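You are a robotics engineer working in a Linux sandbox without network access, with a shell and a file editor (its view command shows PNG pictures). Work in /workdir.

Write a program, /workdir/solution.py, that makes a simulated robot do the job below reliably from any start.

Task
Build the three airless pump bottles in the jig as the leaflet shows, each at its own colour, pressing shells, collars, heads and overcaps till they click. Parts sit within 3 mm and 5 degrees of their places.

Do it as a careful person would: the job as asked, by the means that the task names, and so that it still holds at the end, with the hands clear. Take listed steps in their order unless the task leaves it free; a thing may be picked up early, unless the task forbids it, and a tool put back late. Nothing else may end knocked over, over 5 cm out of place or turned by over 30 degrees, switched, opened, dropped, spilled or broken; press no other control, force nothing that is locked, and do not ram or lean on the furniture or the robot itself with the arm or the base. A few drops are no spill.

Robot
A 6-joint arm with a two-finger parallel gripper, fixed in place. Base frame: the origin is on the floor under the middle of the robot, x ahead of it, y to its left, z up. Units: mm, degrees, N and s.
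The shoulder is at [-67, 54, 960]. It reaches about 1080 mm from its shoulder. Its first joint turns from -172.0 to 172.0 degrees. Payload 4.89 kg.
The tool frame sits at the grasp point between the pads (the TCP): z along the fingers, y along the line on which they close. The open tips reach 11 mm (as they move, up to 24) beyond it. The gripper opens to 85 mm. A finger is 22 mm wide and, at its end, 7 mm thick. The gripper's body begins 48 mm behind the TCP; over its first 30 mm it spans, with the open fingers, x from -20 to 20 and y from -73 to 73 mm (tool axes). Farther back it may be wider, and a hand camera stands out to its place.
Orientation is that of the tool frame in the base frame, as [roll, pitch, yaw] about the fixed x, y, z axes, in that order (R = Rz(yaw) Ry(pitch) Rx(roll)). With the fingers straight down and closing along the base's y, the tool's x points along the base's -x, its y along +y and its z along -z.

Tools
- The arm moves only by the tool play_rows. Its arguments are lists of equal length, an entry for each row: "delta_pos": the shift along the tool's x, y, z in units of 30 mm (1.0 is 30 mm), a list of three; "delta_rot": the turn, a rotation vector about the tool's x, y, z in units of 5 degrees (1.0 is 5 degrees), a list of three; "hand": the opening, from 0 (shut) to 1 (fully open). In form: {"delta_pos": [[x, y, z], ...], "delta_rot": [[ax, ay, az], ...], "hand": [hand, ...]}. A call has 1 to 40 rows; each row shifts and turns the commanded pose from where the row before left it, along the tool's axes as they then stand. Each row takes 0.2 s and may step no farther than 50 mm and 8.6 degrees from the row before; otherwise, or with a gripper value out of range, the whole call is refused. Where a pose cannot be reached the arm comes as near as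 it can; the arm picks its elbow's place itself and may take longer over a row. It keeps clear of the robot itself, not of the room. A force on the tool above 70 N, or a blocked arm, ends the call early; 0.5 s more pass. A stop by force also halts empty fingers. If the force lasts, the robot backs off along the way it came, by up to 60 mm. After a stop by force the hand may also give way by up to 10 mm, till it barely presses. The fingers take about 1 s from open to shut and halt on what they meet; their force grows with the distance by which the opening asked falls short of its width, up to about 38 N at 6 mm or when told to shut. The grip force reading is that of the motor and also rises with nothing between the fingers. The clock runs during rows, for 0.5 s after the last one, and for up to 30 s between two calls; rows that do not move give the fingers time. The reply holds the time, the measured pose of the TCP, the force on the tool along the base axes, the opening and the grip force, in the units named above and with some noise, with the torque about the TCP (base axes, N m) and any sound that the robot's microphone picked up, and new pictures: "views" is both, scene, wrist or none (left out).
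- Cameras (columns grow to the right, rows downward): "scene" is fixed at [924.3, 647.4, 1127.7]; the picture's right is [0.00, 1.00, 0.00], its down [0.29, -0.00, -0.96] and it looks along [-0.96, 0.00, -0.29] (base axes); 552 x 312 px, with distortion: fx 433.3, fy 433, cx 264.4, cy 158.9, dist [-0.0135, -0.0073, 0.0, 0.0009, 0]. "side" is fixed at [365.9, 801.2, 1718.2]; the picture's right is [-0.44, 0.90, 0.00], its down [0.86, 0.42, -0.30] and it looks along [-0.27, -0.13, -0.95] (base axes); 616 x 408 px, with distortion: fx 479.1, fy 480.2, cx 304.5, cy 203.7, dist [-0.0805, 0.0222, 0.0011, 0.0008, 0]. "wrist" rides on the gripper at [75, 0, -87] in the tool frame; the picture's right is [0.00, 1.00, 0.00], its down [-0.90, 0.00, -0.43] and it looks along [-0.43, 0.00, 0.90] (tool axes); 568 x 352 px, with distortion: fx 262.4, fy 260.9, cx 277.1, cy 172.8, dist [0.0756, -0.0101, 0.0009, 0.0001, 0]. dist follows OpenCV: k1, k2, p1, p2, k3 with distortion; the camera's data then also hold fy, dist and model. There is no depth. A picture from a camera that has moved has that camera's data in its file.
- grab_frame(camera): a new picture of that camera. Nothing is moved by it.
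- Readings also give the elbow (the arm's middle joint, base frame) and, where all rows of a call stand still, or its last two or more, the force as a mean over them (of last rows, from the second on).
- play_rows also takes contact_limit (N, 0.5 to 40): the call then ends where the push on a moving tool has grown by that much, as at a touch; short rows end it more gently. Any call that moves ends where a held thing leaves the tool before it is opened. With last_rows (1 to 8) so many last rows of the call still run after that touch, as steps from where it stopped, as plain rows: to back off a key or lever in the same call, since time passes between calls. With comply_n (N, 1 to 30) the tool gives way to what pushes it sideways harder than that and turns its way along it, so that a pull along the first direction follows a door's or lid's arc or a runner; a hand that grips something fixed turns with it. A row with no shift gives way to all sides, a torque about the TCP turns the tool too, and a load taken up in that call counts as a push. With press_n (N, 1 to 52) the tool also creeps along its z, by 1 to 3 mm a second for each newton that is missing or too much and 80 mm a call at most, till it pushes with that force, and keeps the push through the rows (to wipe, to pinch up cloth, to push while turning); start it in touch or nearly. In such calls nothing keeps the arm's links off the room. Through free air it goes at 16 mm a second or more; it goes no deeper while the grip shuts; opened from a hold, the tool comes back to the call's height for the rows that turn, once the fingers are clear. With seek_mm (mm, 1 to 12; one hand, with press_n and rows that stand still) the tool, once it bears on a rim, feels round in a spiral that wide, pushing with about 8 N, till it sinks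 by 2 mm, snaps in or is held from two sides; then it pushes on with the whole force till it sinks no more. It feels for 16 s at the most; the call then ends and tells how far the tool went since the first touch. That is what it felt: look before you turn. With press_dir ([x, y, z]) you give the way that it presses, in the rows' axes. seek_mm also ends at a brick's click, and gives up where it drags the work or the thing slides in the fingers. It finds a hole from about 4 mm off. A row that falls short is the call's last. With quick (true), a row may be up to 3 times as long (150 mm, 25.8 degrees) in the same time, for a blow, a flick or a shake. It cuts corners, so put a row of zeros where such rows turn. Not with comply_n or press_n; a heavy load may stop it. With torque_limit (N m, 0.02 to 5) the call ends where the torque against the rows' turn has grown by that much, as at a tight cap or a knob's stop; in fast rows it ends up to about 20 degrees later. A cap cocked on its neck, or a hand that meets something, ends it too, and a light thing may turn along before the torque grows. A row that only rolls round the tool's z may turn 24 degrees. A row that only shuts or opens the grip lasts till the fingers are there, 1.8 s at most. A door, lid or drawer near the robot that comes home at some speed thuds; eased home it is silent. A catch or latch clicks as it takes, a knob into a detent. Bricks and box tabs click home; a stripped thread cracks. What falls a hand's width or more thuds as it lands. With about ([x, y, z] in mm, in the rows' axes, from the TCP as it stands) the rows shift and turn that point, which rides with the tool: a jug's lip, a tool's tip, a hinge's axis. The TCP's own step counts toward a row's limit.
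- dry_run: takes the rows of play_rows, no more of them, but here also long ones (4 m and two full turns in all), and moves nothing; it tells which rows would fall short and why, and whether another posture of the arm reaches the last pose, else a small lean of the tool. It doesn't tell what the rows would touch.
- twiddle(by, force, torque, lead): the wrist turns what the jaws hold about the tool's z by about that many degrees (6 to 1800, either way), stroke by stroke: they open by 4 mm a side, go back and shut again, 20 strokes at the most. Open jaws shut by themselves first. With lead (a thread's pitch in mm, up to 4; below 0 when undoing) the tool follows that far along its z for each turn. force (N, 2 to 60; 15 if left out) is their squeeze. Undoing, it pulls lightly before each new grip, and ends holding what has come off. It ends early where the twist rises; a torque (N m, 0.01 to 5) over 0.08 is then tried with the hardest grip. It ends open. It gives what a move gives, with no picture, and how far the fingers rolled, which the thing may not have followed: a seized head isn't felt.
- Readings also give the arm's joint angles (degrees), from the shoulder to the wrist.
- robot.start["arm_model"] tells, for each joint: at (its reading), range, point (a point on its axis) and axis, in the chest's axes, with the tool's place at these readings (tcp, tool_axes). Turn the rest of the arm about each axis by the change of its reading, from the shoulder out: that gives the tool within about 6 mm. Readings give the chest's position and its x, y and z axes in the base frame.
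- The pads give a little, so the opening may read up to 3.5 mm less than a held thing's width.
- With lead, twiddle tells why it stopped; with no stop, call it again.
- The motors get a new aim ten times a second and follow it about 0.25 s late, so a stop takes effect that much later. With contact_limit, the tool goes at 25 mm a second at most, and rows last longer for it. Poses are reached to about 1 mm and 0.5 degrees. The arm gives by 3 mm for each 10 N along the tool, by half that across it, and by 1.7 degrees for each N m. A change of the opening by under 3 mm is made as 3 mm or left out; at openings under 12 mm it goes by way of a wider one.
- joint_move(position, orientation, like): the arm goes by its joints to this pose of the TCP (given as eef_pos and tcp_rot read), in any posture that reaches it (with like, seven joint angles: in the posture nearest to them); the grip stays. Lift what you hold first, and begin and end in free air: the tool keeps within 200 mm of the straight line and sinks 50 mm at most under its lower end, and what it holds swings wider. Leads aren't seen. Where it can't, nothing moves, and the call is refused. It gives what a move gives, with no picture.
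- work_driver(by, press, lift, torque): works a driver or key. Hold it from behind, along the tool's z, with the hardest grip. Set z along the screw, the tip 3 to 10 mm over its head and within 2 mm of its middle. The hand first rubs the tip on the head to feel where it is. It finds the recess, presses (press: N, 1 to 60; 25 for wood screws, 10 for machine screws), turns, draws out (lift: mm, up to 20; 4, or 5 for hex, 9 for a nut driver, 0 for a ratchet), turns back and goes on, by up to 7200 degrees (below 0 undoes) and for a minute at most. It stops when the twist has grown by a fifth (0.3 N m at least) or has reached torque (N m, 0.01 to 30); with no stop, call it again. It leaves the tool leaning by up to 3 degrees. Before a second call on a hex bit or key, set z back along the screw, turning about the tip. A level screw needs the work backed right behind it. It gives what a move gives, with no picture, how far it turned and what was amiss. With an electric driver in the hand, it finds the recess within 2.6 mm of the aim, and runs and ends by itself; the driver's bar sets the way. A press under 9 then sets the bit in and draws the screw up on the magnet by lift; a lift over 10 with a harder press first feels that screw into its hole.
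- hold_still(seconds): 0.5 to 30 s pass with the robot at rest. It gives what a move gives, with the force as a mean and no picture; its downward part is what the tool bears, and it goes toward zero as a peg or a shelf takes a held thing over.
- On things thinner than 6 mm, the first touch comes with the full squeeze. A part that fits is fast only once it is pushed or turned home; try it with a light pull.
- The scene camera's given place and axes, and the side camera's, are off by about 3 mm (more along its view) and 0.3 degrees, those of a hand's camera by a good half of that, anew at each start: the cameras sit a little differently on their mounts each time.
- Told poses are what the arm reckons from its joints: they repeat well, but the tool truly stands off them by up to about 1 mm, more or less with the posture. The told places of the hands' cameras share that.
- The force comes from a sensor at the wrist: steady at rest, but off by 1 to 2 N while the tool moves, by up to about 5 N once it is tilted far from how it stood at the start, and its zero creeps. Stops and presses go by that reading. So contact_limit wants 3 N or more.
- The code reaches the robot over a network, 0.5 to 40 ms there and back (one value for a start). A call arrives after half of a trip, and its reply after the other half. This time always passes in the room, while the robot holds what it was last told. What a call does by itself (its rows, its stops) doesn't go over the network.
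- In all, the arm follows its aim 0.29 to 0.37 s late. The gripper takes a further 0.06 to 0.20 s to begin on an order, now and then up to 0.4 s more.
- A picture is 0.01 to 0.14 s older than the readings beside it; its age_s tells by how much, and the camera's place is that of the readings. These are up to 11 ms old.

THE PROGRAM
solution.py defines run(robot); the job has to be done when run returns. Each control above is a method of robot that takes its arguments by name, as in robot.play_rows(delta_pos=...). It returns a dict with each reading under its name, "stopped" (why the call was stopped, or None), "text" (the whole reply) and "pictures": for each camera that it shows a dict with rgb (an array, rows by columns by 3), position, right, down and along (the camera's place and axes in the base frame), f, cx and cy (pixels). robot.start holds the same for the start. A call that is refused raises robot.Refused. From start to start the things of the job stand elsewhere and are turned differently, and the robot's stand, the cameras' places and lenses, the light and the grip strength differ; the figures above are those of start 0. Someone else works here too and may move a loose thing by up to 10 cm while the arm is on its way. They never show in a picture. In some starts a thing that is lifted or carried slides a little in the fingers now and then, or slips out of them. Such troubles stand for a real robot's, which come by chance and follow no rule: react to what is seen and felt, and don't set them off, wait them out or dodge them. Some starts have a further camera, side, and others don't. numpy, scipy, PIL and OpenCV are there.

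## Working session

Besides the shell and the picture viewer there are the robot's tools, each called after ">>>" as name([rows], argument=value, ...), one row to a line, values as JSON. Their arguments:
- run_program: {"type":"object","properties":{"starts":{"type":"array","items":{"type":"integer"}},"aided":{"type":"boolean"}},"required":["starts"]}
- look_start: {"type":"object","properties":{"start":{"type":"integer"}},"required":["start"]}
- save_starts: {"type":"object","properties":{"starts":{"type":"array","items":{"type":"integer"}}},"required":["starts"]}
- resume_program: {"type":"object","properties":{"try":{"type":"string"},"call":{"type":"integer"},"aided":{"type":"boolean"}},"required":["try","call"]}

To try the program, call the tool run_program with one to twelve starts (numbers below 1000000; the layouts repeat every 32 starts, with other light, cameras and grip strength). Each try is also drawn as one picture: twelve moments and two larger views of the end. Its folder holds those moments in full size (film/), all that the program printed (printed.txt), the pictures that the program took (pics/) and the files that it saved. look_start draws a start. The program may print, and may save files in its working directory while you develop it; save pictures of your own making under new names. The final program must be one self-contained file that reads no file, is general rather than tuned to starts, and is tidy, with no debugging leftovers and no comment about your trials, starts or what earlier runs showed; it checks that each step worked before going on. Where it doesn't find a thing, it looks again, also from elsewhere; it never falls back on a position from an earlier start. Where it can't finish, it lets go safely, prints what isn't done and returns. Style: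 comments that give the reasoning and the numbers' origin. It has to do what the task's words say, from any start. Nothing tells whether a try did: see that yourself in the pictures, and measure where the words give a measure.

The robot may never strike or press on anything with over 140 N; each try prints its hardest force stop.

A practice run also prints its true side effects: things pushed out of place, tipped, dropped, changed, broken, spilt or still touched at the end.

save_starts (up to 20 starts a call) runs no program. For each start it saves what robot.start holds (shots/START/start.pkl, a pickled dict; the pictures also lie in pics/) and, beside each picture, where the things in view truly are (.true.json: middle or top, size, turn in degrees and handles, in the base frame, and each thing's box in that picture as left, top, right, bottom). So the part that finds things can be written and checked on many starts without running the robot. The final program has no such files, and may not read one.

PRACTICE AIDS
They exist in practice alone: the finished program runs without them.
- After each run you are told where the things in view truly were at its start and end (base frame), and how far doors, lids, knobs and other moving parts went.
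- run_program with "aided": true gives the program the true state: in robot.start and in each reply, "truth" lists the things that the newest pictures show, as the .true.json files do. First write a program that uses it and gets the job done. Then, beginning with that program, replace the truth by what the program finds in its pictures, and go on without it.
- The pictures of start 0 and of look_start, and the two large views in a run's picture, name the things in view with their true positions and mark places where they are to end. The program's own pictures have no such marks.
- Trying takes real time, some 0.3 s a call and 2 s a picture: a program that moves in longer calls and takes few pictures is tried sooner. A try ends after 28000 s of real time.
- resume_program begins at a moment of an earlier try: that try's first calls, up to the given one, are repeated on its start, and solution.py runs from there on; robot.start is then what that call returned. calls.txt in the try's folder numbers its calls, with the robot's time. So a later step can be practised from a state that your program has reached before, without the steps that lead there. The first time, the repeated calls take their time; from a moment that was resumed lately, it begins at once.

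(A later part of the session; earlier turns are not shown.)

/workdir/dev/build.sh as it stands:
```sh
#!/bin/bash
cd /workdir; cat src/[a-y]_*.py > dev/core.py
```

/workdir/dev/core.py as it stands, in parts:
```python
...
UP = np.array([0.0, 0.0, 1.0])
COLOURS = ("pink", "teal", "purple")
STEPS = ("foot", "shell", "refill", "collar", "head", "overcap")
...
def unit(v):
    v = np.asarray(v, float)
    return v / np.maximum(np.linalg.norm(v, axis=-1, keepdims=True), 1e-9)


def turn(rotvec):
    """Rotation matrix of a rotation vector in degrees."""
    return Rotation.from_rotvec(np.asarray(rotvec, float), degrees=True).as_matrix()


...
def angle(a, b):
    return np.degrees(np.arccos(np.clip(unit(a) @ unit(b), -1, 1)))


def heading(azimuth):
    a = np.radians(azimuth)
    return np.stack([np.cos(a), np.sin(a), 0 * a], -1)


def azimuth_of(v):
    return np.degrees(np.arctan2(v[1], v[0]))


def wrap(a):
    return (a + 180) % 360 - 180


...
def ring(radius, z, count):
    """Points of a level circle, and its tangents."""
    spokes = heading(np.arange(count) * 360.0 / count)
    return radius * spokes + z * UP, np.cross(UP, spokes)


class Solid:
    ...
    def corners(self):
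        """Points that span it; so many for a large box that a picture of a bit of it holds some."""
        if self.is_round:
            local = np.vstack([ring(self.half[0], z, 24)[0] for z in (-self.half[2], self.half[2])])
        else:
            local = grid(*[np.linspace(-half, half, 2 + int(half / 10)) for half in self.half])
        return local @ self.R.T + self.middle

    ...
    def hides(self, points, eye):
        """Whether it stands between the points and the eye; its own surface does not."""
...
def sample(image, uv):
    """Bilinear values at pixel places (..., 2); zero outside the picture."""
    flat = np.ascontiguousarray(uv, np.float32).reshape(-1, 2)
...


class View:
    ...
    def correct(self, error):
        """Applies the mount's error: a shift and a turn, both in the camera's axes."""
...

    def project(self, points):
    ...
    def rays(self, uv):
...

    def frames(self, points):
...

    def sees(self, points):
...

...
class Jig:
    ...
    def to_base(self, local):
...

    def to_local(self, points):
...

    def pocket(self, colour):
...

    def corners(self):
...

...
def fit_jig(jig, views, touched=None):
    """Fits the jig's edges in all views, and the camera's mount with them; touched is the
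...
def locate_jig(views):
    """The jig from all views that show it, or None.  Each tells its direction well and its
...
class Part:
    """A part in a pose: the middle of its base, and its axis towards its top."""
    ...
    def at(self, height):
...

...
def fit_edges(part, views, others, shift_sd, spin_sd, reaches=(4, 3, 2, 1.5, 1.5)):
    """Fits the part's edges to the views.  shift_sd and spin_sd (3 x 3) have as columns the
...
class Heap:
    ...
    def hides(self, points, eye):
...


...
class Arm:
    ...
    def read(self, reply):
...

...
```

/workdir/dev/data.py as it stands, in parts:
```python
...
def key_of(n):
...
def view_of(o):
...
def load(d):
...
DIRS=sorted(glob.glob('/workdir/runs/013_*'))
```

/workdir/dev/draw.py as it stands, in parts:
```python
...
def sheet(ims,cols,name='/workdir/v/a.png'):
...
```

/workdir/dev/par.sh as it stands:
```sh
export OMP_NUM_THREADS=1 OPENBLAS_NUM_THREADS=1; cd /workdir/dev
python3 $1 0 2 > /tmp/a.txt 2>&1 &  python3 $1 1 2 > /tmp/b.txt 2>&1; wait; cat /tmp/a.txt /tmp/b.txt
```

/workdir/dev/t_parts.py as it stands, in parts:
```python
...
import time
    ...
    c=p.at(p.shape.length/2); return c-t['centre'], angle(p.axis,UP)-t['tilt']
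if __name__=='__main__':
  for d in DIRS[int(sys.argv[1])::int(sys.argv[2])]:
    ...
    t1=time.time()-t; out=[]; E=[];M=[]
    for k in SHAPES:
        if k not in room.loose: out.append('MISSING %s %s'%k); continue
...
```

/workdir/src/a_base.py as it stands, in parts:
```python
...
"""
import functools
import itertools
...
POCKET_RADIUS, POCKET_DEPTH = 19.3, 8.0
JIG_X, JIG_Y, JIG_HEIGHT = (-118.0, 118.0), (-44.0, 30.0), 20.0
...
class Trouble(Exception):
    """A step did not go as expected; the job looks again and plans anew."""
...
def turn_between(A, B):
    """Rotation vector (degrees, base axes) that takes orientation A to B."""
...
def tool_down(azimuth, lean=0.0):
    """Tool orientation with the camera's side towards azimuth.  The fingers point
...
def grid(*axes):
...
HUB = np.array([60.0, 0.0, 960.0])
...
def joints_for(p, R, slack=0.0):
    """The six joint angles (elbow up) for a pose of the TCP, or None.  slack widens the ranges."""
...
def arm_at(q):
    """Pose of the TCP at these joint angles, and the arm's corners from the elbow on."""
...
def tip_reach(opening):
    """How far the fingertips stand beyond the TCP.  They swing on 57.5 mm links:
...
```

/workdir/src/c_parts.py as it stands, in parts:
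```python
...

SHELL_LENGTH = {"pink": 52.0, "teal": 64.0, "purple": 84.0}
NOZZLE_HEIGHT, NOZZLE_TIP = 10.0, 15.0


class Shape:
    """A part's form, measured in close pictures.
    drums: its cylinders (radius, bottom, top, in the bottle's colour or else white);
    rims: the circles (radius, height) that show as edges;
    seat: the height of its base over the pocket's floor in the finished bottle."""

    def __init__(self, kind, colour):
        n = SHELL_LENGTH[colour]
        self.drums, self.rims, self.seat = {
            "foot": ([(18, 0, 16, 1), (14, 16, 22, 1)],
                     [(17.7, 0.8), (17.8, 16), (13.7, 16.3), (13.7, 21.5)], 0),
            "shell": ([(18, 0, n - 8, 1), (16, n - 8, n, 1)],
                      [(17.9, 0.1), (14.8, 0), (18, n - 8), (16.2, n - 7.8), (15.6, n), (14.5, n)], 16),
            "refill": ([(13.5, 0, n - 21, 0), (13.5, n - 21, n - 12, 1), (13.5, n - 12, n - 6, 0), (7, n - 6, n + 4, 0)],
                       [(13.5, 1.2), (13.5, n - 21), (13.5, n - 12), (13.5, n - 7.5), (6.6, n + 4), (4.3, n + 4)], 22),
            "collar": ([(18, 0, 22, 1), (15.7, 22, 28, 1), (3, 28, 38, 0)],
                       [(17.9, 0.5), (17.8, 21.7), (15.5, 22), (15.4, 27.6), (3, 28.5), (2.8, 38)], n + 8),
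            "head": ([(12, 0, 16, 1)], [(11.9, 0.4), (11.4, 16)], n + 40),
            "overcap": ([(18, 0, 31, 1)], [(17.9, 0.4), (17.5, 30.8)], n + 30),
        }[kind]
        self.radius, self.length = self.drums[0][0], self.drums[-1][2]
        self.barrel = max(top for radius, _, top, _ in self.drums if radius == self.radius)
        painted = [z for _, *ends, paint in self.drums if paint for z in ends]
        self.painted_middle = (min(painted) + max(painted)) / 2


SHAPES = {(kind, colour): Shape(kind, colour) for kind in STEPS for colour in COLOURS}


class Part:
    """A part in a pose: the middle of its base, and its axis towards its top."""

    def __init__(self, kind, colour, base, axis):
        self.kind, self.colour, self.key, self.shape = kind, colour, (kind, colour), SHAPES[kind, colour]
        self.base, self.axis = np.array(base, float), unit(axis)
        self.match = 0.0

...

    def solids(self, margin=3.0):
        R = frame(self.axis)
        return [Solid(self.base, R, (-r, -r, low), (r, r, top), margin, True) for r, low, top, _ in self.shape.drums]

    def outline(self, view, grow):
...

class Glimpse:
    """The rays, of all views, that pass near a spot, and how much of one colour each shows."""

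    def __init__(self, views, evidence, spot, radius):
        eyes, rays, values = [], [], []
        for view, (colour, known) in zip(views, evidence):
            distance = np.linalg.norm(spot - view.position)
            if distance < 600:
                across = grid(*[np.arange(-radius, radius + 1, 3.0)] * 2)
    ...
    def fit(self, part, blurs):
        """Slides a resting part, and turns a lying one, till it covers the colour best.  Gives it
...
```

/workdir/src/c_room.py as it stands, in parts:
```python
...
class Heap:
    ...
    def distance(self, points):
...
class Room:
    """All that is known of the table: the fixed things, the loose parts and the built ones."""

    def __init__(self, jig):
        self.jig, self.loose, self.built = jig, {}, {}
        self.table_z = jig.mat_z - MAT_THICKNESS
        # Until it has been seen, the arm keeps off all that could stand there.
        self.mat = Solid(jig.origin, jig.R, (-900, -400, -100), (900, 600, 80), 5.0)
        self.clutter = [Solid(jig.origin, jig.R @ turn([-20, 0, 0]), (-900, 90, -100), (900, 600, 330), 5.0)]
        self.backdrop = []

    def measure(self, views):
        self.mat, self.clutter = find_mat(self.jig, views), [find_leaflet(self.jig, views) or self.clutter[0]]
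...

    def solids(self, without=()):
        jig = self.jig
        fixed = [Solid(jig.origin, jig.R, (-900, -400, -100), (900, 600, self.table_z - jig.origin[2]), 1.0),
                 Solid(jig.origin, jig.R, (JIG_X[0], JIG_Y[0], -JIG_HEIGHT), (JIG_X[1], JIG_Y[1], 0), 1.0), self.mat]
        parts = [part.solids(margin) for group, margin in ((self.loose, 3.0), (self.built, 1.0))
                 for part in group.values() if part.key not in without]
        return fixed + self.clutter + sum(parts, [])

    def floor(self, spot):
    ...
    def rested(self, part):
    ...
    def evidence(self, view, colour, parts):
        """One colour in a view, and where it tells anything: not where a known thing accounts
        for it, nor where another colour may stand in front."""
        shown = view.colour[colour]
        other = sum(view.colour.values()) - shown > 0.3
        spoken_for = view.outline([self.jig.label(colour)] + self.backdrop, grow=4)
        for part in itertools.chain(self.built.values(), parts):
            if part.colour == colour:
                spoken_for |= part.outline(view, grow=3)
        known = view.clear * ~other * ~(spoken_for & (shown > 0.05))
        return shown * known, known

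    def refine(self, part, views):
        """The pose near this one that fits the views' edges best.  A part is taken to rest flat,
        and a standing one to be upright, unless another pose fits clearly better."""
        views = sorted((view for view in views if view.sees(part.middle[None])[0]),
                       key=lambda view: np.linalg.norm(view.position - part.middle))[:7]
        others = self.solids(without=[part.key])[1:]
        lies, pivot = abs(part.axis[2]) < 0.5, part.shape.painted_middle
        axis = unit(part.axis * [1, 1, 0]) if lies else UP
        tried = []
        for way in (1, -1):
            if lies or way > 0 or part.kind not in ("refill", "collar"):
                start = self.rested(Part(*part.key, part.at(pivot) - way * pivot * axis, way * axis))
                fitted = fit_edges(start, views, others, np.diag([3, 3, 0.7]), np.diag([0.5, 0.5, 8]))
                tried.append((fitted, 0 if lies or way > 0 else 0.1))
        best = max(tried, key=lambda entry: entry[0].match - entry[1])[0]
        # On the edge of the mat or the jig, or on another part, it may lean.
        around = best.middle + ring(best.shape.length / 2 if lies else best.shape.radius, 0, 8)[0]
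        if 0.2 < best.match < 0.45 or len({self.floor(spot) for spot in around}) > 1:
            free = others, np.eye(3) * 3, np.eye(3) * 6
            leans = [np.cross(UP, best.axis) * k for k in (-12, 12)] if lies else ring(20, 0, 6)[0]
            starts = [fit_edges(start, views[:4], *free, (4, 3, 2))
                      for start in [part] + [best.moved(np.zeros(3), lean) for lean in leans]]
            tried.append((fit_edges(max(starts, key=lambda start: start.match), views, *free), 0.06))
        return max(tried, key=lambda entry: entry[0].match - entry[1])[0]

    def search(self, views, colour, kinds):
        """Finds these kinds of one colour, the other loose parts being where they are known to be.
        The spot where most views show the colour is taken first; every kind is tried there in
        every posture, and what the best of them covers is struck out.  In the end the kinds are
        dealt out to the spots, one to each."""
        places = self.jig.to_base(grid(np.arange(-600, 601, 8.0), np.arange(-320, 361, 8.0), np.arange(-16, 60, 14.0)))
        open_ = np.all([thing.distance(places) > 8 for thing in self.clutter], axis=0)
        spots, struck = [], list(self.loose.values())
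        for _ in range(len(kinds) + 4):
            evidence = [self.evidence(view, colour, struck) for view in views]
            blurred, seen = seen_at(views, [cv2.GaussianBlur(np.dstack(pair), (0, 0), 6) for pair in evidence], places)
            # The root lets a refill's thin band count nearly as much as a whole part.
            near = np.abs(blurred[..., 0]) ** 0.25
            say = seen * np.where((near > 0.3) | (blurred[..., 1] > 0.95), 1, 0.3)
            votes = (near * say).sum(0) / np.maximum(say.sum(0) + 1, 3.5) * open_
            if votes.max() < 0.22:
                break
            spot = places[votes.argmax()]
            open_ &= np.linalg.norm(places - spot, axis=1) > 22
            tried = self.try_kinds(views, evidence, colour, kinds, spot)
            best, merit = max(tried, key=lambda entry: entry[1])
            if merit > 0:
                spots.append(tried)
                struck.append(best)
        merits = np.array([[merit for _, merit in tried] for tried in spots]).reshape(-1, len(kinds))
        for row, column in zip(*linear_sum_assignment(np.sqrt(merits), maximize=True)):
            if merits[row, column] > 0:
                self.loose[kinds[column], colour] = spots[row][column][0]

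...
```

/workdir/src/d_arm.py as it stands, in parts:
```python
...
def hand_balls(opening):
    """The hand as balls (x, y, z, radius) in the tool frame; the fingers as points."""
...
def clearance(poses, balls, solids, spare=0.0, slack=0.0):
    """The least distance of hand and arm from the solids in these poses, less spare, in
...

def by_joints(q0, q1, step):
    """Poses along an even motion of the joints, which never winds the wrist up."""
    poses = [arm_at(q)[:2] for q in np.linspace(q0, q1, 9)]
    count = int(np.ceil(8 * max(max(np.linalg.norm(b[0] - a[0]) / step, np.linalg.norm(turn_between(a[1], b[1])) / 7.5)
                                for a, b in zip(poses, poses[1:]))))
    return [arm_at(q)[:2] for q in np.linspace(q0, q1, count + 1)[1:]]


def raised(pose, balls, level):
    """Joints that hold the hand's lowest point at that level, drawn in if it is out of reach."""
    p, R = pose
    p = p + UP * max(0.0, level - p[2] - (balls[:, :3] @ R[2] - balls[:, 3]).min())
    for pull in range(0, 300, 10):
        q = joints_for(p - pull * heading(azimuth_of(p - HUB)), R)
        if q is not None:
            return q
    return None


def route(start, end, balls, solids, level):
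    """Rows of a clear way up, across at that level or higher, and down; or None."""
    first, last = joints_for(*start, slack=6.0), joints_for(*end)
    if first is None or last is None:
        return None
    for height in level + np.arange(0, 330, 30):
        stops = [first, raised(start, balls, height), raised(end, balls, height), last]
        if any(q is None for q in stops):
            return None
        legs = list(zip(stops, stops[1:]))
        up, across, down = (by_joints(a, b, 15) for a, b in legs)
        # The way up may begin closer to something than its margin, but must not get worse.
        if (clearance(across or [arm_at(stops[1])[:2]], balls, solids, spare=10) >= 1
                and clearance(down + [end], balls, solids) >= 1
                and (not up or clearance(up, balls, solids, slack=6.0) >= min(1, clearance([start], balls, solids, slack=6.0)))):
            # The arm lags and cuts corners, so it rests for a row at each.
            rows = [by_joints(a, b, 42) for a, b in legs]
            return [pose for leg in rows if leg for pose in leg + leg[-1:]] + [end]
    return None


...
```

View /workdir/v/a.png

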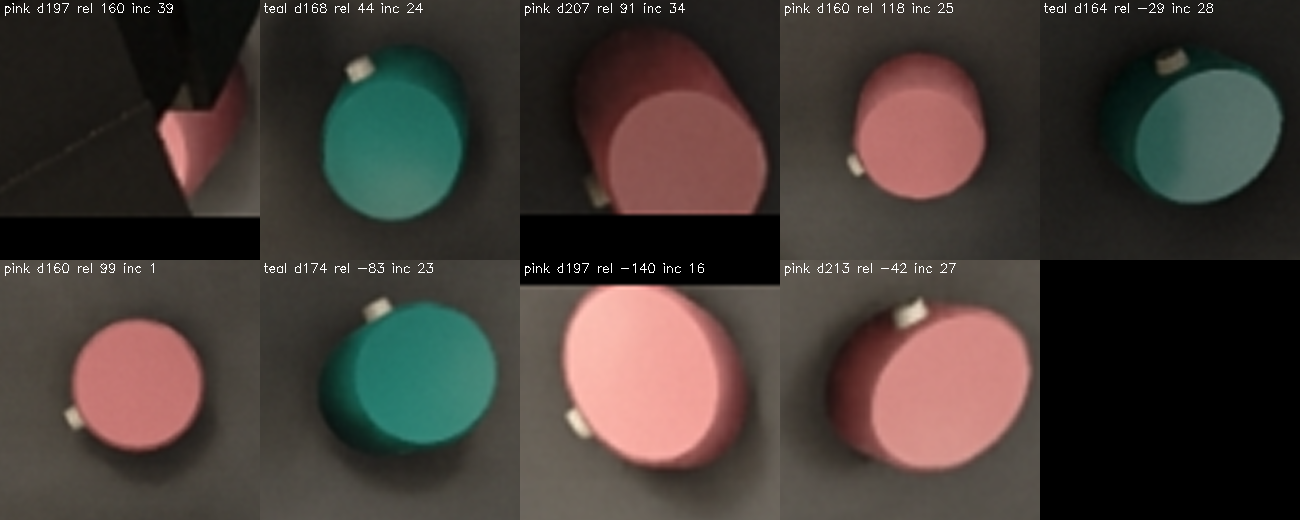

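```bash
cd /workdir/dev; df -h /workdir | tail -1; cat > /tmp/h.py <<'E'
import sys; sys.path.insert(0,'/workdir/dev')
from data import *
from draw import *
s=pickle.load(open('/workdir/runs/006_start0/shots.pkl','rb'))
V=[view_of(o) for _,o in s]
jig=locate_jig(V[-5:]); jig,err,sh=fit_jig(jig,V[-5:],768.); print(err,sh)
for v in V: v.correct(err)
A=[];B=[]
for (name,o),v in zip(s,V):
    for t in o['truth']:
        k=key_of(t['name'])
        if k and k[0]=='head' and np.linalg.norm(t['centre']-v.position)<260 and v.frames(np.array([t['centre']]))[0]:
            p=Part(*k,np.array(t['centre'])-[0,0,8],UP)
            p=fit_edges(p,[v],[],np.diag([3,3,.3]),np.eye(3)*.1)
            if p.match<.5: continue
            m,a,b=np.moveaxis(v.shades,2,0); a=a/1.5;b=b/1.5; g=m-(a+b)/3
            lo=g+np.minimum(0,np.minimum(a,b)); hi=g+np.maximum(0,np.maximum(a,b)); w=2*lo-hi
            n=heading(t['yaw']-90); c=v.project(p.at(11)+13.3*n); x,y=np.round(c).astype(int)
            if not v.frames((p.at(11)+13.3*n)[None])[0]: continue
            W=w[y-6:y+7,x-6:x+7]; W=np.maximum(W-(W.max()+np.median(W))/2,0)
            yy,xx=np.mgrid[-6:7,-6:7]; uv=np.array([x+(W*xx).sum()/W.sum(),y+(W*yy).sum()/W.sum()])
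            r=v.rays(uv)[0]; F=np.column_stack([n,np.cross(UP,n),UP]); e=(v.position-p.base)@F; r=r@F
            P=np.eye(3)-np.outer(r,r); A.append(P);B.append(P@e)
            print(k,'m %.2f'%p.match,'rel %.0f inc %.0f'%(wrap(t['yaw']-90-azimuth_of(v.position-p.middle)),angle(v.position-p.middle,UP)),'at z=11',e+r*(11-e[2])/r[2],'peak %.0f med %.0f'%(w[y-6:y+7,x-6:x+7].max(),np.median(w[y-6:y+7,x-6:x+7])))
print(np.linalg.solve(sum(A),sum(B)))
E
python3 /tmp/h.py
```

```text
/dev/vda        252G  1.8G   80G   3% /
[-0.4  0.7  1.2  0.  -0.1 -0.1] 0.9963636363636363
('head', 'teal') m 0.83 rel 53 inc 56 at z=11 [14.1 -1.9 11. ] peak 12 med 9
('head', 'pink') m 0.79 rel 160 inc 38 at z=11 [13.2 -1.8 11. ] peak 26 med 22
('head', 'teal') m 0.71 rel 44 inc 23 at z=11 [12.8  0.4 11. ] peak 152 med 31
('head', 'pink') m 0.87 rel 137 inc 74 at z=11 [ 6.4 -8.5 11. ] peak 99 med 22
('head', 'teal') m 0.71 rel 33 inc 71 at z=11 [ 8.6  2.5 11. ] peak 147 med -8
('head', 'pink') m 0.90 rel 99 inc 50 at z=11 [14.1  2.  11. ] peak 132 med 60
('head', 'teal') m 0.72 rel -13 inc 51 at z=11 [10.4 -0.5 11. ] peak 168 med 10
('head', 'pink') m 0.74 rel 90 inc 34 at z=11 [13.8  1.8 11. ] peak 61 med 23
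('head', 'teal') m 0.82 rel -29 inc 39 at z=11 [11.3 -1.3 11. ] peak 163 med 19
('head', 'pink') m 0.80 rel 117 inc 25 at z=11 [14.2  0.6 11. ] peak 152 med 53
('head', 'teal') m 0.70 rel -30 inc 28 at z=11 [12.3 -0.8 11. ] peak 82 med 16
('head', 'pink') m 0.62 rel 26 inc 0 at z=11 [13.7  0.1 11. ] peak 154 med 57
('head', 'teal') m 0.73 rel -84 inc 24 at z=11 [13.2 -1.  11. ] peak 170 med 48
('head', 'teal') m 0.78 rel 144 inc 43 at z=11 [16.   0.8 11. ] peak 208 med -22
('head', 'pink') m 0.87 rel -138 inc 16 at z=11 [14.1 -0.6 11. ] peak 201 med 109
('head', 'pink') m 0.59 rel -115 inc 42 at z=11 [12.1  8.1 11. ] peak 43 med 24
('head', 'teal') m 0.86 rel 179 inc 38 at z=11 [13.9  1.7 11. ] peak 184 med 131
('head', 'pink') m 0.83 rel -43 inc 28 at z=11 [12.4 -1.1 11. ] peak 201 med 58
('head', 'teal') m 0.86 rel -113 inc 39 at z=11 [14.5 -1.5 11. ] peak 176 med 56
('head', 'pink') m 0.87 rel -57 inc 38 at z=11 [12.2 -1.2 11. ] peak 187 med 55
('head', 'pink') m 0.88 rel -57 inc 38 at z=11 [12.2 -1.5 11. ] peak 186 med 59
[13.3 -0.1 11.6]
```

```bash
cd /workdir; python3 - <<'E'
import re
p='src/c_parts.py'; s=open(p).read()
a=s.index('SHELL_LENGTH ='); b=s.index('    def solids(self, margin=3.0):')
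new='''SHELL_LENGTH = {"pink": 52.0, "teal": 64.0, "purple": 84.0}
NOZZLE_RADIUS, NOZZLE_HEIGHT = 13.3, 13.2      # the middle of a head's white nozzle


class Shape:
    """drums: the cylinders of a part (radius, bottom, top, in the bottle's colour or else white);
    rims: the circles (radius, height) that show as edges;
    seat: the height of its base over the pocket's floor in the finished bottle."""

    def __init__(self, drums, rims, seat):
        self.drums, self.rims, self.seat = drums, rims, seat
        self.radius, self.length = drums[0][0], drums[-1][2]
        self.barrel = max(top for radius, _, top, _ in drums if radius == self.radius)
        painted = [z for _, *ends, paint in drums if paint for z in ends]
        self.painted_middle = (min(painted) + max(painted)) / 2


def shapes_of(colour):
    """The parts' forms as measured in close pictures, and the bottle's after each step."""
    n = SHELL_LENGTH[colour]
    shapes = {
        "foot": Shape([(18, 0, 16, 1), (14, 16, 22, 1)],
                      [(17.7, 0.8), (17.8, 16), (13.7, 16.3), (13.7, 21.5)], 0),
        "shell": Shape([(18, 0, n - 8, 1), (16, n - 8, n, 1)],
                       [(17.9, 0.1), (14.8, 0), (18, n - 8), (16.2, n - 7.8), (15.6, n), (14.5, n)], 16),
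        "refill": Shape([(13.5, 0, n - 21, 0), (13.5, n - 21, n - 12, 1), (13.5, n - 12, n - 6, 0), (7, n - 6, n + 4, 0)],
                        [(13.5, 1.2), (13.5, n - 21), (13.5, n - 12), (13.5, n - 7.5), (6.6, n + 4), (4.3, n + 4)], 22),
        "collar": Shape([(18, 0, 22, 1), (15.7, 22, 28, 1), (3, 28, 38, 0)],
                        [(17.9, 0.5), (16.3, 0), (17.8, 21.7), (15.5, 22), (15.4, 27.6), (3, 28.5), (2.8, 38)], n + 8),
        "head": Shape([(12, 0, 16, 1)], [(11.9, 0.4), (3.5, 0), (11.4, 16)], n + 40),
        "overcap": Shape([(18, 0, 31, 1)], [(17.9, 0.4), (16.2, 0), (17.5, 30.8)], n + 30),
    }
    drums, rims = [], []
    for kind in STEPS:
        part = shapes[kind]
        drums = drums + [(r, low + part.seat, top + part.seat, paint) for r, low, top, paint in part.drums
                         if r > 14 or top + part.seat > n + 16 or kind == "foot"]
        rims = rims + [(r, z + part.seat) for r, z in part.rims if z > 0]
        shapes["built " + kind] = Shape(drums, rims, 0)
    return shapes


SHAPES = {(kind, colour): shape for colour in COLOURS for kind, shape in shapes_of(colour).items()}


class Part:
    """A part in a pose: the middle of its base, its axis towards its top and,
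    for a head that has shown it, the direction of its nozzle."""

    def __init__(self, kind, colour, base, axis, nozzle=None):
        self.kind, self.colour, self.key, self.shape = kind, colour, (kind, colour), SHAPES[kind, colour]
        self.base, self.axis, self.nozzle = np.array(base, float), unit(axis), nozzle
        self.match = 0.0

    def __str__(self):
        return "%s %s" % (self.colour, self.kind)

    def at(self, height):
        return self.base + height * self.axis

    @property
    def middle(self):
        return self.at((self.shape.barrel + self.shape.length) / 4)

    @property
    def top(self):
        return self.at(self.shape.length)

    @property
    def lowest(self):
        rim = np.sqrt(max(1 - self.axis[2] ** 2, 0))
        return min(self.at(z)[2] - radius * rim for radius, *ends, _ in self.shape.drums for z in ends)

    @property
    def frame(self):
        if self.nozzle is None:
            return frame(self.axis)
        return np.column_stack([self.nozzle, np.cross(self.axis, self.nozzle), self.axis])

    def carried(self, p, R):
        """The same part, its pose taken as one in the frame (p, R)."""
        return Part(*self.key, p + R @ self.base, R @ self.axis, None if self.nozzle is None else R @ self.nozzle)

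    def relative_to(self, p, R):
        return self.carried(-p @ R, R.T)

    def moved(self, shift, spin=(0, 0, 0)):
        """The same part shifted, and turned about its middle."""
        R = turn(spin)
        return self.carried(self.middle + shift - R @ self.middle, R)

    def balls(self):
        """Its surface as points, in the form that clearance takes."""
        points = np.vstack([ring(radius, z, 12)[0] for radius, low, top, _ in self.shape.drums
                            for z in np.linspace(low, top, 2 + int((top - low) / 12))])
        return np.c_[points @ frame(self.axis).T + self.base, np.zeros(len(points))]

'''
s=s[:a]+new+s[b:]
s=s.replace('''class Glimpse:''','''def find_nozzle(head, view, others):
    """The direction of the white spot on the head's wall, or None where none stands out."""
    R, azimuths = frame(head.axis), np.arange(360.0)
    grey, red, blue = np.moveaxis(view.shades * np.float32([1, 1 / 1.5, 1 / 1.5]), 2, 0)
    least, most = np.minimum(0, np.minimum(red, blue)), np.maximum(0, np.maximum(red, blue))
    whiteness = grey - (red + blue) / 3 + 2 * least - most
    spokes = heading(azimuths) @ R.T
    points = head.at(NOZZLE_HEIGHT) + (NOZZLE_RADIUS + np.array([-0.6, 0, 0.6]))[:, None, None] * spokes
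    profile = sample(whiteness, view.project(points)).mean(0)
    shown = view.sees(points[2])
    for solid in head.solids() + others:
        shown &= ~solid.hides(points[2], view.position)
    # The nozzle takes up 18 degrees, so the background is read 18 degrees to either side.
    excess = np.where(shown, profile - np.maximum(np.roll(profile, 18), np.roll(profile, -18)), 0)
    peak = ndimage.uniform_filter1d(excess, 7, mode="wrap").argmax()
    if excess[peak] < 18:
        return None
    window = (peak + np.arange(-18, 19)) % 360
    above = np.maximum(profile[window] - (profile[peak] - excess[peak] / 2), 0)
    return unit(above @ spokes[window])


class Glimpse:''')
open(p,'w').write(s)
E
bash dev/build.sh; cd dev; cat > /tmp/h.py <<'E'
import sys; sys.path.insert(0,'/workdir/dev')
from data import *
s=pickle.load(open('/workdir/runs/006_start0/shots.pkl','rb'))
V=[view_of(o) for _,o in s]
for v in V: v.correct(np.array([-.4,.7,1.2,0,-.07,-.07]))
for (name,o),v in zip(s,V):
    for t in o['truth']:
        k=key_of(t['name'])
        if k and k[0]=='head' and np.linalg.norm(t['centre']-v.position)<260 and v.frames(np.array([t['centre']]))[0]:
            p=Part(*k,np.array(t['centre'])-[0,0,8],UP)
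            p=fit_edges(p,[v],[],np.diag([3,3,.3]),np.eye(3)*.1)
            if p.match<.5: continue
            n=find_nozzle(p,v,[])
            print(k[1],'m %.2f'%p.match,'rel %.0f inc %.0f'%(wrap(t['yaw']-90-azimuth_of(v.position-p.middle)),angle(v.position-p.middle,UP)),None if n is None else '%.1f'%wrap(azimuth_of(n)-t['yaw']+90))
for k in STEPS: print(k,SHAPES['built '+k,'pink'].drums)
E
python3 /tmp/h.py
```

```text
teal m 0.81 rel 52 inc 56 None
pink m 0.80 rel 160 inc 38 None
teal m 0.71 rel 43 inc 23 -1.3
pink m 0.88 rel 137 inc 74 None
teal m 0.71 rel 33 inc 71 -2.5
pink m 0.90 rel 99 inc 50 -3.1
teal m 0.71 rel -13 inc 51 0.9
pink m 0.74 rel 90 inc 34 0.4
teal m 0.82 rel -29 inc 40 None
pink m 0.80 rel 117 inc 25 -1.7
teal m 0.71 rel -30 inc 28 0.5
pink m 0.63 rel 29 inc 1 0.4
teal m 0.73 rel -84 inc 24 0.0
teal m 0.77 rel 144 inc 43 -0.9
pink m 0.87 rel -138 inc 16 -0.3
pink m 0.56 rel -115 inc 42 None
teal m 0.86 rel 179 inc 38 1.8
pink m 0.83 rel -43 inc 28 -0.7
teal m 0.87 rel -113 inc 39 1.3
pink m 0.88 rel -57 inc 38 1.4
pink m 0.89 rel -57 inc 38 0.4
foot [(18, 0, 16, 1), (14, 16, 22, 1)]
shell [(18, 0, 16, 1), (14, 16, 22, 1), (18, 16, 60.0, 1), (16, 60.0, 68.0, 1)]
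refill [(18, 0, 16, 1), (14, 16, 22, 1), (18, 16, 60.0, 1), (16, 60.0, 68.0, 1), (7, 68.0, 78.0, 0)]
collar [(18, 0, 16, 1), (14, 16, 22, 1), (18, 16, 60.0, 1), (16, 60.0, 68.0, 1), (7, 68.0, 78.0, 0), (18, 60.0, 82.0, 1), (15.7, 82.0, 88.0, 1), (3, 88.0, 98.0, 0)]
head [(18, 0, 16, 1), (14, 16, 22, 1), (18, 16, 60.0, 1), (16, 60.0, 68.0, 1), (7, 68.0, 78.0, 0), (18, 60.0, 82.0, 1), (15.7, 82.0, 88.0, 1), (3, 88.0, 98.0, 0), (12, 92.0, 108.0, 1)]
overcap [(18, 0, 16, 1), (14, 16, 22, 1), (18, 16, 60.0, 1), (16, 60.0, 68.0, 1), (7, 68.0, 78.0, 0), (18, 60.0, 82.0, 1), (15.7, 82.0, 88.0, 1), (3, 88.0, 98.0, 0), (12, 92.0, 108.0, 1), (18, 82.0, 113.0, 1)]
```

```bash
cd /workdir; python3 - <<'E'
p='src/c_room.py'; s=open(p).read()
s=s.replace('''    """All that is known of the table: the fixed things, the loose parts and the built ones."""

    def __init__(self, jig):
        self.jig, self.loose, self.built = jig, {}, {}''','''    """All that is known of the table: the fixed things, the loose parts by kind and colour,
    and the bottles by colour, as far as they are built."""

    def __init__(self, jig):
        self.jig, self.loose, self.bottles = jig, {}, {}''')
s=s.replace('''    def solids(self, without=()):
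        jig = self.jig''','''    def solids(self, without=(), working_on=None):
        """working_on: the colour of a bottle that the fingers have to come close to."""
        jig = self.jig''')
s=s.replace('''        parts = [part.solids(margin) for group, margin in ((self.loose, 3.0), (self.built, 1.0))
                 for part in group.values() if part.key not in without]
        return fixed + self.clutter + sum(parts, [])
''','''        margins = [(part, 3.0) for part in self.loose.values()]
        margins += [(bottle, 0.6 if colour == working_on else 3.0) for colour, bottle in self.bottles.items()]
        return fixed + self.clutter + [solid for part, margin in margins if part.key not in without
                                       for solid in part.solids(margin)]

    def seat(self, kind, colour):
        """The part where it is to end, on its bottle as that stands."""
        floor = self.bottles[colour].base if colour in self.bottles else self.jig.pocket(colour)
        nozzle = -self.jig.R[:, 1] if kind == "head" else None
        return Part(kind, colour, floor + SHAPES[kind, colour].seat * UP, UP, nozzle)

    def on_bottle(self, part):
        """Whether the part is in or on its place, so that a straight push can take it home."""
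        off = part.base - self.seat(*part.key).base
        return np.hypot(*off[:2]) < 4 and -5 < off[2] < engagement(*part.key) + 3 and angle(part.axis, UP) < 10

    def free_spots(self, part):
        """A few places on the mat, in easy reach, with room all round and near the part."""
        spots = self.jig.to_base(grid(np.arange(-420, 421, 20), np.arange(-240, 101, 20), [-JIG_HEIGHT]))
        others = [solid for solid in self.solids(without=[part.key]) if solid.top > self.mat.top + 1]
        room = np.min([solid.distance(spots + 10 * UP) for solid in others], axis=0)
        inside = (self.mat.half - np.abs((spots - self.mat.middle) @ self.mat.R))[:, :2].min(1)
        costs = (np.linalg.norm(spots - part.middle, axis=1) + 12 * np.maximum(95 - room, 0) + 20 * np.maximum(70 - inside, 0)
                 + 5 * np.maximum(np.abs(np.linalg.norm((spots - HUB)[:, :2], axis=1) - 660) - 170, 0))
        chosen = []
        for spot in spots[np.argsort(costs)][((room > 50) & (inside > 45))[np.argsort(costs)]]:
            if len(chosen) < 3 and all(np.linalg.norm(spot - other) > 70 for other in chosen):
                chosen.append(spot)
        return chosen
''')
s=s.replace("itertools.chain(self.built.values(), parts)","itertools.chain(self.bottles.values(), parts)")
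a=s.index('    def refine(self'); b=s.index('    def search(self')
s=s[:a]+'''    def stray_colour(self, view, spot):
        """The area (square mm) of colour within 90 mm of the spot that no known thing accounts for."""
        near = view.outline([spot + np.vstack([ring(90, z, 16)[0] for z in (-10, 30)])])
        stray = sum(self.evidence(view, colour, self.loose.values())[0] for colour in COLOURS) > 0.6
        stray = cv2.morphologyEx(np.uint8(stray & near), cv2.MORPH_OPEN, np.ones((3, 3)))
        return stray.sum() * (np.linalg.norm(spot - view.position) / view.f[0]) ** 2

    def refine(self, part, views):
        """The pose near this one that fits the views' edges best.  A part is taken to rest flat,
        and a standing one to be upright, unless another pose fits clearly better."""
        views = sorted((view for view in views if view.sees(part.middle[None])[0]),
                       key=lambda view: np.linalg.norm(view.position - part.middle))[:7]
        others = self.solids(without=[part.key])[1:]
        if self.on_bottle(part) and part.kind in STEPS:
            return fit_edges(part, views, others, np.eye(3) * 2, np.eye(3) * 1.5)

        def worth(fit):
            return fit.match - 0.1 * (fit.axis[2] < -0.5)

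        lies, pivot = abs(part.axis[2]) < 0.5, part.shape.painted_middle
        axis = unit(part.axis * [1, 1, 0]) if lies else UP
        ways = (1, -1) if lies or part.kind not in ("refill", "collar") else (1,)
        starts = [self.rested(Part(*part.key, part.at(pivot) - way * pivot * axis, way * axis)) for way in ways]
        resting = others, np.diag([3, 3, 0.7]), np.diag([0.5, 0.5, 8])
        fits = [fit_edges(start, views, *resting) for start in starts]
        if lies and 0.2 < max(map(worth, fits)) < 0.55:
            fits += [fit_edges(start.moved(slide * axis), views, *resting) for start in starts for slide in (-7, 7)]
        best = max(fits, key=worth)
        # On the edge of the mat or the jig, or on another part, it may lean.
        around = best.middle + ring(best.shape.length / 2 if lies else best.shape.radius, 0, 8)[0]
        if 0.2 < best.match < 0.45 or len({self.floor(spot) for spot in around}) > 1:
            free = others, np.eye(3) * 3, np.eye(3) * 6
            flat, leans = (best, np.outer([-12, 12], np.cross(UP, best.axis))) if lies else (fits[0], ring(20, 0, 6)[0])
            starts = [fit_edges(start, views[:4], *free, (4, 3, 2))
                      for start in [part] + [flat.moved(np.zeros(3), lean) for lean in leans]]
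            leaning = fit_edges(max(starts, key=worth), views, *free)
            if worth(leaning) > worth(best) + 0.06:
                return leaning
        return best

'''+s[b:]
open(p,'w').write(s)

p='src/c_parts.py'; s=open(p).read()
s=s.replace('''class Part:''','''def engagement(kind, colour):
    """How far a part goes down from where it first meets the rim of what takes it."""
    return {"foot": POCKET_DEPTH, "refill": SHELL_LENGTH[colour] - 6, "collar": 8.0}.get(kind, 6.0)


class Part:''',1)
open(p,'w').write(s)

p='src/d_arm.py'; s=open(p).read()
a=s.index('def by_joints'); b=s.index('def raised')
s=s[:a]+'''def by_joints(q0, q1, step, swing):
    """Poses turned as by an even motion of the joints, which never winds the wrist up.  The TCP
    goes straight with swing 0, and on that motion's own arc with swing 1."""
    ends = arm_at(q0)[0], arm_at(q1)[0]

    def pose(share):
        p, R, _ = arm_at(q0 + share * (q1 - q0))
        return swing * p + (1 - swing) * (ends[0] + share * (ends[1] - ends[0])), R

    poses = [pose(share) for share in np.linspace(0, 1, 9)]
    count = int(np.ceil(8 * max(max(np.linalg.norm(b[0] - a[0]) / step, np.linalg.norm(turn_between(a[1], b[1])) / 7.5)
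                                for a, b in zip(poses, poses[1:])) - 1e-3))
    return [pose(share) for share in np.linspace(0, 1, count + 1)[1:]]


'''+s[b:]
s=s.replace('''    for height in level + np.arange(0, 330, 30):
        stops''','''    for swing, height in itertools.product((0, 1), level + np.arange(0, 330, 30)):
        stops''')
s=s.replace('''        if any(q is None for q in stops):
            return None''','''        if any(q is None for q in stops):
            continue''')
s=s.replace("by_joints(a, b, 15)","by_joints(a, b, 15, swing)").replace("by_joints(a, b, 42)","by_joints(a, b, 42, swing)")
open(p,'w').write(s)
E
cat > src/e_grips.py <<'E'

# --------------------------------------------------------------------------
# Grips
# --------------------------------------------------------------------------

HOVER = 65.0            # from this far above a grip the camera sees the part between the fingers
# The fingers would meet the jig's top or the shell's rim, so these two are let go above their seats.
LET_GO_ABOVE = {"foot": 3.5, "refill": 28.0}
Hold = collections.namedtuple("Hold", "part lean azimuths cost")        # its part is in the tool frame
Stance = collections.namedtuple("Stance", "cost part pose opening")


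def holds(part, aims_nozzle):
    """The ways to hold a part by its barrel.  The tool leans from the part's axis, so one that
    lies can be stood up; a point of the axis lies a few mm behind the fingertips."""
    shape, tip = part.shape, tip_reach(2 * part.shape.radius)
    # The pads miss a nozzle that is within 45 degrees of the tool's x, either way.
    sides = grid([0, 180], np.arange(-36, 37, 12)).sum(1)
    azimuths = sides[:, None] if aims_nozzle else [sides if part.nozzle is not None else np.arange(0, 360, 15)]
    leans = [0] + [way * lean for lean in (8, 15, 25, 35, 45, 55, 65, 90, 120, 135, 150) for way in (1, -1)]
    for lean, below_top, depth in itertools.product(leans, (0, 3, 6, 10, 15, 22), (8, 4)):
        axis = np.array([np.sin(np.radians(lean)), 0, -np.cos(np.radians(lean))])
        held = Part(*part.key, (tip - depth) * UP - (shape.barrel - below_top) * axis, axis)
        x, _, z = held.at(np.arange(0.5, shape.barrel)[:, None]).T
        touching = np.sum((np.abs(x) < 11) & (z < tip) & (z > tip - 38))
        x, _, z, _ = held.balls().T
        if touching >= 6 and not np.any((z < -42) & (np.abs(x) < 30)) and (lean or depth == 8):
            # A long line of contact keeps the part from turning between the pads.
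            for choice in azimuths:
                yield Hold(held, lean, choice, 12 / min(touching, 20) + (8 - depth) / 8)


def backed(pose, distance):
    """The pose that far up, in the plane of the pads."""
    p, R = pose
    return p + distance * unit(UP - R[:, 1] * R[2, 1]), R


def pose_for(held, goal, R):
    """The pose, turned as little from R as may be, that puts the held part at the goal."""
    axis = R @ held.axis
    R = turn(unit(np.cross(axis, goal.axis)) * angle(axis, goal.axis)) @ R
    if held.nozzle is not None and goal.nozzle is not None:
        R = turn(-azimuth_of(R @ held.nozzle @ goal.frame) * goal.axis) @ R
    return goal.base - R @ held.base, R


def grip_clearance(pose, part, opening, solids):
    """Clearance of the hand as it holds the part there, and as it comes or leaves open."""
    way = [backed(pose, distance) for distance in (0, 12, 25, 45, HOVER)]
    least = clearance([pose], hand_balls(2 * part.shape.radius), solids)
    return least if least < 1 else min(least, clearance(way, hand_balls(opening), solids))


def awkwardness(pose, near):
    """What speaks against a pose in itself; near are the joint angles that the arm comes from."""
    p, R = pose
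    incline = angle(R[:, 2], -UP)
    q = joints_for(p, R) if incline < 68 and abs(R[2, 1]) < 0.45 else None
    if q is None:
        return np.inf
    return (incline / 40) ** 2 + (R[2, 1] / 0.25) ** 2 + np.abs(q - near).max() / 500 + max(32 - q[2], 0) / 20


def stances(hold, parts, near):
    """The poses that hold any of these parts that way, the least awkward first."""
    poses = [(part, (part.base - R @ hold.part.base, R)) for part in parts
             for R in part.frame @ np.array([tool_down(azimuth, hold.lean) for azimuth in hold.azimuths])]
    found = [Stance(awkwardness(pose, near), part, pose, None) for part, pose in poses]
    return sorted((stance for stance in found if stance.cost < np.inf), key=lambda stance: stance.cost)


def clearest(candidates, solids, below):
    """The best of the stances once their clearance counts too, if it costs less than below."""
    best = None
    for stance, gap in itertools.product(candidates, (8.0, 4.5)):
        cost, opening = stance.cost + (8 - gap) / 5, 2 * (stance.part.shape.radius + gap)
        if cost < below:
            room = grip_clearance(stance.pose, stance.part, opening, solids)
            cost += 0.4 * (3 - room) ** 2
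            if room >= 1 and cost < below:
                best, below = stance._replace(cost=cost, opening=opening), cost
    return best


def plan_move(part, goals, solids, near):
    """The best hold, with the stances that take the part where it is and leave it at one of
    the goals; or None.  Holds are tried by their least possible cost, till none can do better."""
    options = []
    for hold in holds(part, aims_nozzle=goals[0].nozzle is not None):
        picks = stances(hold, [part], near)
        puts = stances(hold, goals, near) if picks else []
        if puts:
            options.append((hold.cost + picks[0].cost + puts[0].cost, hold, picks, puts))
    best, below = None, np.inf
    for least, hold, picks, puts in sorted(options, key=lambda option: option[0]):
        if least < below:
            pick = clearest(picks, solids, below - hold.cost - puts[0].cost)
            put = pick and clearest(puts, solids, below - hold.cost - pick.cost)
            if put:
                best, below = (hold.part, pick, put), hold.cost + pick.cost + put.cost - 0.05
    return best


def plan_press(part, solids, near):
    """Opening and pose with which the fingertips touch the part's top: apart on a shell's rim
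    and beside a collar's stem, else shut.  A leaning tool presses with its lowest edge."""
    opening, below_top = {"shell": (23.0, 0), "collar": (13.0, 10)}.get(part.kind, (0.0, 0))
    poses = []
    for azimuth, lean in grid(np.arange(0, 360, 15), [0, 8, -8, 15, -15, 25, -25]):
        R = tool_down(azimuth, lean)
        poses.append((part.at(part.shape.length - below_top) - R @ [-11 * np.sign(lean), 0, tip_reach(opening)], R))
    for pose in sorted(poses, key=lambda pose: awkwardness(pose, near) + 0.5 * (pose[1][2, 0] != 0)):
        way = [backed(pose, distance) for distance in (3, 20, 40, HOVER)]
        if clearance(way, hand_balls(opening), solids) >= 1.5:
            return opening, pose
    raise Trouble("no way to press the %s" % part)
E
sed -i 's/^import functools/import collections\nimport functools/' src/a_base.py
bash dev/build.sh; bash dev/par.sh t_parts.py
```

```text
start33 20s med err 0.7 match [0.62, 0.74] 
    MISSING built foot pink 
    MISSING built shell pink 
    MISSING built refill pink 
    MISSING built collar pink 
    MISSING built head pink 
    MISSING built overcap pink 
    MISSING built foot teal 
    MISSING built shell teal 
    MISSING built refill teal 
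    MISSING built collar teal 
    MISSING built head teal 
    MISSING built overcap teal 
    MISSING built foot purple 
    MISSING built shell purple 
    MISSING built refill purple 
    MISSING built collar purple 
    MISSING built head purple 
    MISSING built overcap purple
start36 20s med err 1.0 match [0.6, 0.69] 
    MISSING built foot pink 
    MISSING built shell pink 
    MISSING built refill pink 
    MISSING built collar pink 
    MISSING built head pink 
    MISSING built overcap pink 
    MISSING built foot teal 
    MISSING built shell teal 
    MISSING built refill teal 
    MISSING built collar teal 
    MISSING built head teal 
    MISSING built overcap teal 
    MISSING built foot purple 
    MISSING built shell purple 
    MISSING built refill purple 
    MISSING built collar purple 
    MISSING built head purple 
    MISSING built overcap purple
start43 19s med err 0.2 match [0.58, 0.75] 
    MISSING built foot pink 
    MISSING built shell pink 
    MISSING built refill pink 
    MISSING built collar pink 
    MISSING built head pink 
    MISSING built overcap pink 
    MISSING built foot teal 
    MISSING built shell teal 
    MISSING built refill teal 
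    MISSING built collar teal 
    MISSING built head teal 
    MISSING built overcap teal 
    MISSING built foot purple 
    MISSING built shell purple 
    MISSING built refill purple 
    MISSING built collar purple 
    MISSING built head purple 
    MISSING built overcap purple
start52 19s med err 0.6 match [0.51, 0.65] 
    MISSING built foot pink 
    MISSING built shell pink 
    MISSING built refill pink 
    MISSING built collar pink 
    MISSING built head pink 
    MISSING built overcap pink 
    MISSING built foot teal 
    MISSING built shell teal 
    MISSING built refill teal 
    MISSING built collar teal 
    MISSING built head teal 
    MISSING built overcap teal 
    MISSING built foot purple 
    MISSING built shell purple 
    MISSING built refill purple 
    MISSING built collar purple 
    MISSING built head purple 
    MISSING built overcap purple
start59 18s med err 0.9 match [0.62, 0.74] 
    MISSING built foot pink 
    MISSING built shell pink 
    MISSING built refill pink 
    MISSING built collar pink 
    MISSING built head pink 
    MISSING built overcap pink 
    MISSING built foot teal 
    MISSING built shell teal 
    MISSING built refill teal 
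    MISSING built collar teal 
    MISSING built head teal 
    MISSING built overcap teal 
    MISSING built foot purple 
    MISSING built shell purple 
    MISSING built refill purple 
    MISSING built collar purple 
    MISSING built head purple 
    MISSING built overcap purple
start34 18s med err 0.8 match [0.49, 0.66] 
    MISSING built foot pink 
    MISSING built shell pink 
    MISSING built refill pink 
    MISSING built collar pink 
    MISSING built head pink 
    MISSING built overcap pink 
    MISSING built foot teal 
    MISSING built shell teal 
    MISSING built refill teal 
    MISSING built collar teal 
    MISSING built head teal 
    MISSING built overcap teal 
    MISSING built foot purple 
    MISSING built shell purple 
    MISSING built refill purple 
    MISSING built collar purple 
    MISSING built head purple 
    MISSING built overcap purple
start41 20s med err 0.6 match [0.5, 0.59] 
    MISSING built foot pink 
    MISSING built shell pink 
    MISSING built refill pink 
    MISSING built collar pink 
    MISSING built head pink 
    MISSING built overcap pink 
    MISSING built foot teal 
    MISSING built shell teal 
    MISSING built refill teal 
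    MISSING built collar teal 
    MISSING built head teal 
    MISSING built overcap teal 
    MISSING built foot purple 
    MISSING built shell purple 
    MISSING built refill purple 
    MISSING built collar purple 
    MISSING built head purple 
    MISSING built overcap purple
start48 20s med err 0.5 match [0.6, 0.75] 
    MISSING built foot pink 
    MISSING built shell pink 
    MISSING built refill pink 
    MISSING built collar pink 
    MISSING built head pink 
    MISSING built overcap pink 
    MISSING built foot teal 
    MISSING built shell teal 
    MISSING built refill teal 
    MISSING built collar teal 
    MISSING built head teal 
    MISSING built overcap teal 
    MISSING built foot purple 
    MISSING built shell purple 
    MISSING built refill purple 
    MISSING built collar purple 
    MISSING built head purple 
    MISSING built overcap purple
start57 21s med err 1.3 match [0.47, 0.64] 
    MISSING built foot pink 
    MISSING built shell pink 
    MISSING built refill pink 
    MISSING built collar pink 
    MISSING built head pink 
    MISSING built overcap pink 
    MISSING built foot teal 
    MISSING built shell teal 
    MISSING built refill teal 
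    MISSING built collar teal 
    MISSING built head teal 
    MISSING built overcap teal 
    MISSING built foot purple 
    MISSING built shell purple 
    MISSING built refill purple 
    MISSING built collar purple 
    MISSING built head purple 
    MISSING built overcap purple
start61 18s med err 1.8 match [0.57, 0.64] 
    MISSING built foot pink 
    MISSING built shell pink 
    MISSING built refill pink 
    MISSING built collar pink 
    MISSING built head pink 
    MISSING built overcap pink 
    MISSING built foot teal 
    MISSING built shell teal 
    MISSING built refill teal 
    MISSING built collar teal 
    MISSING built head teal 
    MISSING built overcap teal 
    MISSING built foot purple 
    MISSING built shell purple 
    MISSING built refill purple 
    MISSING built collar purple 
    MISSING built head purple 
    MISSING built overcap purple
```

```bash
cd /workdir/dev; sed -i 's/for k in SHAPES:/for k in itertools.product(STEPS,COLOURS):/' t_parts.py; cat > t_plan.py <<'E'
from data import *
import time
for d in DIRS[int(sys.argv[1])::int(sys.argv[2])]:
    room=pickle.load(open(d+'/room2.pkl','rb')); near=joints_for(room.jig.to_base([0,-100,150]),tool_down(room.jig.yaw-90)); out=[];T=[]
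    rng=np.random.default_rng(0)
    for kind in STEPS:
        for c in COLOURS:
            part=room.loose[kind,c]; t=time.time()
            if kind=='head': part.nozzle=unit(np.cross(part.axis,heading(rng.uniform(0,360))))
            goal=room.seat(kind,c).moved(UP*LET_GO_ABOVE.get(kind,0))
            pl=plan_move(part,[goal],room.solids([part.key],c),near)
            if pl is None: out.append('NONE %s'%part)
            else:
                h,a,b=pl; lean=np.degrees(np.arctan2(h.axis[0],-h.axis[2]))
                if a.cost+b.cost>1.5 or lean: out.append('%s%s L%.0f %.1f/%.1f%s'%(c[:2],kind[:4],lean,a.cost,b.cost,'n' if a.opening<2*part.shape.radius+10 else ''))
            del room.loose[kind,c]
            o,pose=plan_press(room.seat(kind,c),room.solids([],c),near)
            room.bottles[c]=Part('built '+kind,c,room.jig.pocket(c),UP); T.append(time.time()-t)
    print(d[-7:],'t %.1f max %.1f'%(np.mean(T),max(T)),'; '.join(out),flush=True)
E
bash par.sh t_plan.py
```

```text
start33 t 1.6 max 3.7 pishel L-55 0.9/2.0; teshel L-65 0.5/2.8; NONE purple shell
start36 t 1.6 max 3.6 pishel L-55 1.1/2.0; teshel L-55 1.1/2.0; NONE purple shell; pirefi L-8 0.1/0.1; terefi L-25 0.7/0.4; purefi L-8 0.1/0.1; puhead L8 0.1/0.4; teover L-8 0.1/0.1; puover L-8 0.1/0.1
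start43 t 1.5 max 3.5 pishel L-45 1.4/1.4; teshel L-45 1.7/1.4; NONE purple refill
start52 t 1.7 max 3.9 pufoot L-8 0.1/0.5; pishel L65 3.1/2.9; pushel L45 1.4/1.4; pirefi L-55 3.8/2.0n; terefi L-8 0.1/0.1; purefi L-15 0.2/0.2; pucoll L-8 0.1/0.3; NONE purple head; teover L-25 0.5/0.4; puover L-15 0.3/0.2
start59 t 1.7 max 4.7 pishel L65 0.6/2.8; NONE teal shell; pirefi L-8 0.1/0.1; teover L-8 0.1/0.1
start34 t 1.8 max 5.2 pishel L-45 1.6/1.4; pushel L-45 1.4/1.3; pihead L-8 0.1/0.1
start41 t 1.7 max 3.8 pishel L-45 1.4/1.4; teshel L65 1.9/2.8; pushel L-55 1.0/2.0; pihead L-8 0.1/0.1
start48 t 1.7 max 4.9 pishel L-55 1.0/2.0; NONE purple shell; purefi L-45 1.9/1.3
start57 t 1.6 max 4.8 pufoot L8 0.2/0.6; pushel L-8 0.1/0.1; pirefi L-8 0.1/0.1; terefi L-25 0.4/0.4; NONE purple refill; pucoll L-8 0.3/0.1; puhead L-8 0.4/0.1; teover L-8 0.1/0.1; puover L-8 0.1/0.1
start61 t 1.6 max 4.2 pufoot L-8 0.1/0.4; pishel L65 2.0/2.8n; teshel L65 0.6/2.9; pushel L-45 1.7/1.4; pirefi L-8 0.1/0.1; terefi L-35 0.8/0.8; purefi L-8 0.1/0.1; pucoll L-8 0.2/0.1; puhead L-8 0.4/0.1; teover L-8 0.1/0.1; puover L-8 0.1/0.1
```

```bash
cd /workdir/dev; cat > t_map.py <<'E'
from data import *
def plan_map(room,name='',S=0.62):
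    W,H=int(1040*S),int(560*S); im=np.full((H,W,3),235,np.uint8)
    def px(P): L=room.jig.to_local(P); return np.int32(np.c_[(L[:,0]+560)*S,(290-L[:,1])*S]*16)
    def poly(P,c): cv2.fillConvexPoly(im,cv2.convexHull(px(P)),c,cv2.LINE_AA,4)
    poly(room.mat.corners(),(120,120,120))
    for t in room.clutter: poly(t.corners(),(150,200,200))
    poly(room.jig.corners(),(255,255,255))
    C={'pink':(150,130,255),'teal':(160,190,0),'purple':(200,50,130)}
    for p in room.loose.values():
        for s in p.solids(): poly(s.corners(),C[p.colour])
    for p in room.loose.values():
        u=px(p.top[None])[0]//16; cv2.putText(im,p.kind[0].upper(),(u[0]-4,u[1]+4),0,.4,(0,0,0),1)
    for r in (400,900):
        for u in px(HUB+ring(r,0,360)[0]): cv2.circle(im,tuple(u//16),1,(0,0,255),-1)
    cv2.putText(im,name,(5,15),0,.5,(0,0,0),1); return im
if __name__=='__main__':
    from draw import sheet
    sheet([plan_map(pickle.load(open('/workdir/runs/013_start%s/room2.pkl'%s,'rb')),s) for s in sys.argv[1:]],2)
E
python3 t_map.py 33 36 48 59 43 57 52 61
```

```text
(no output)
```

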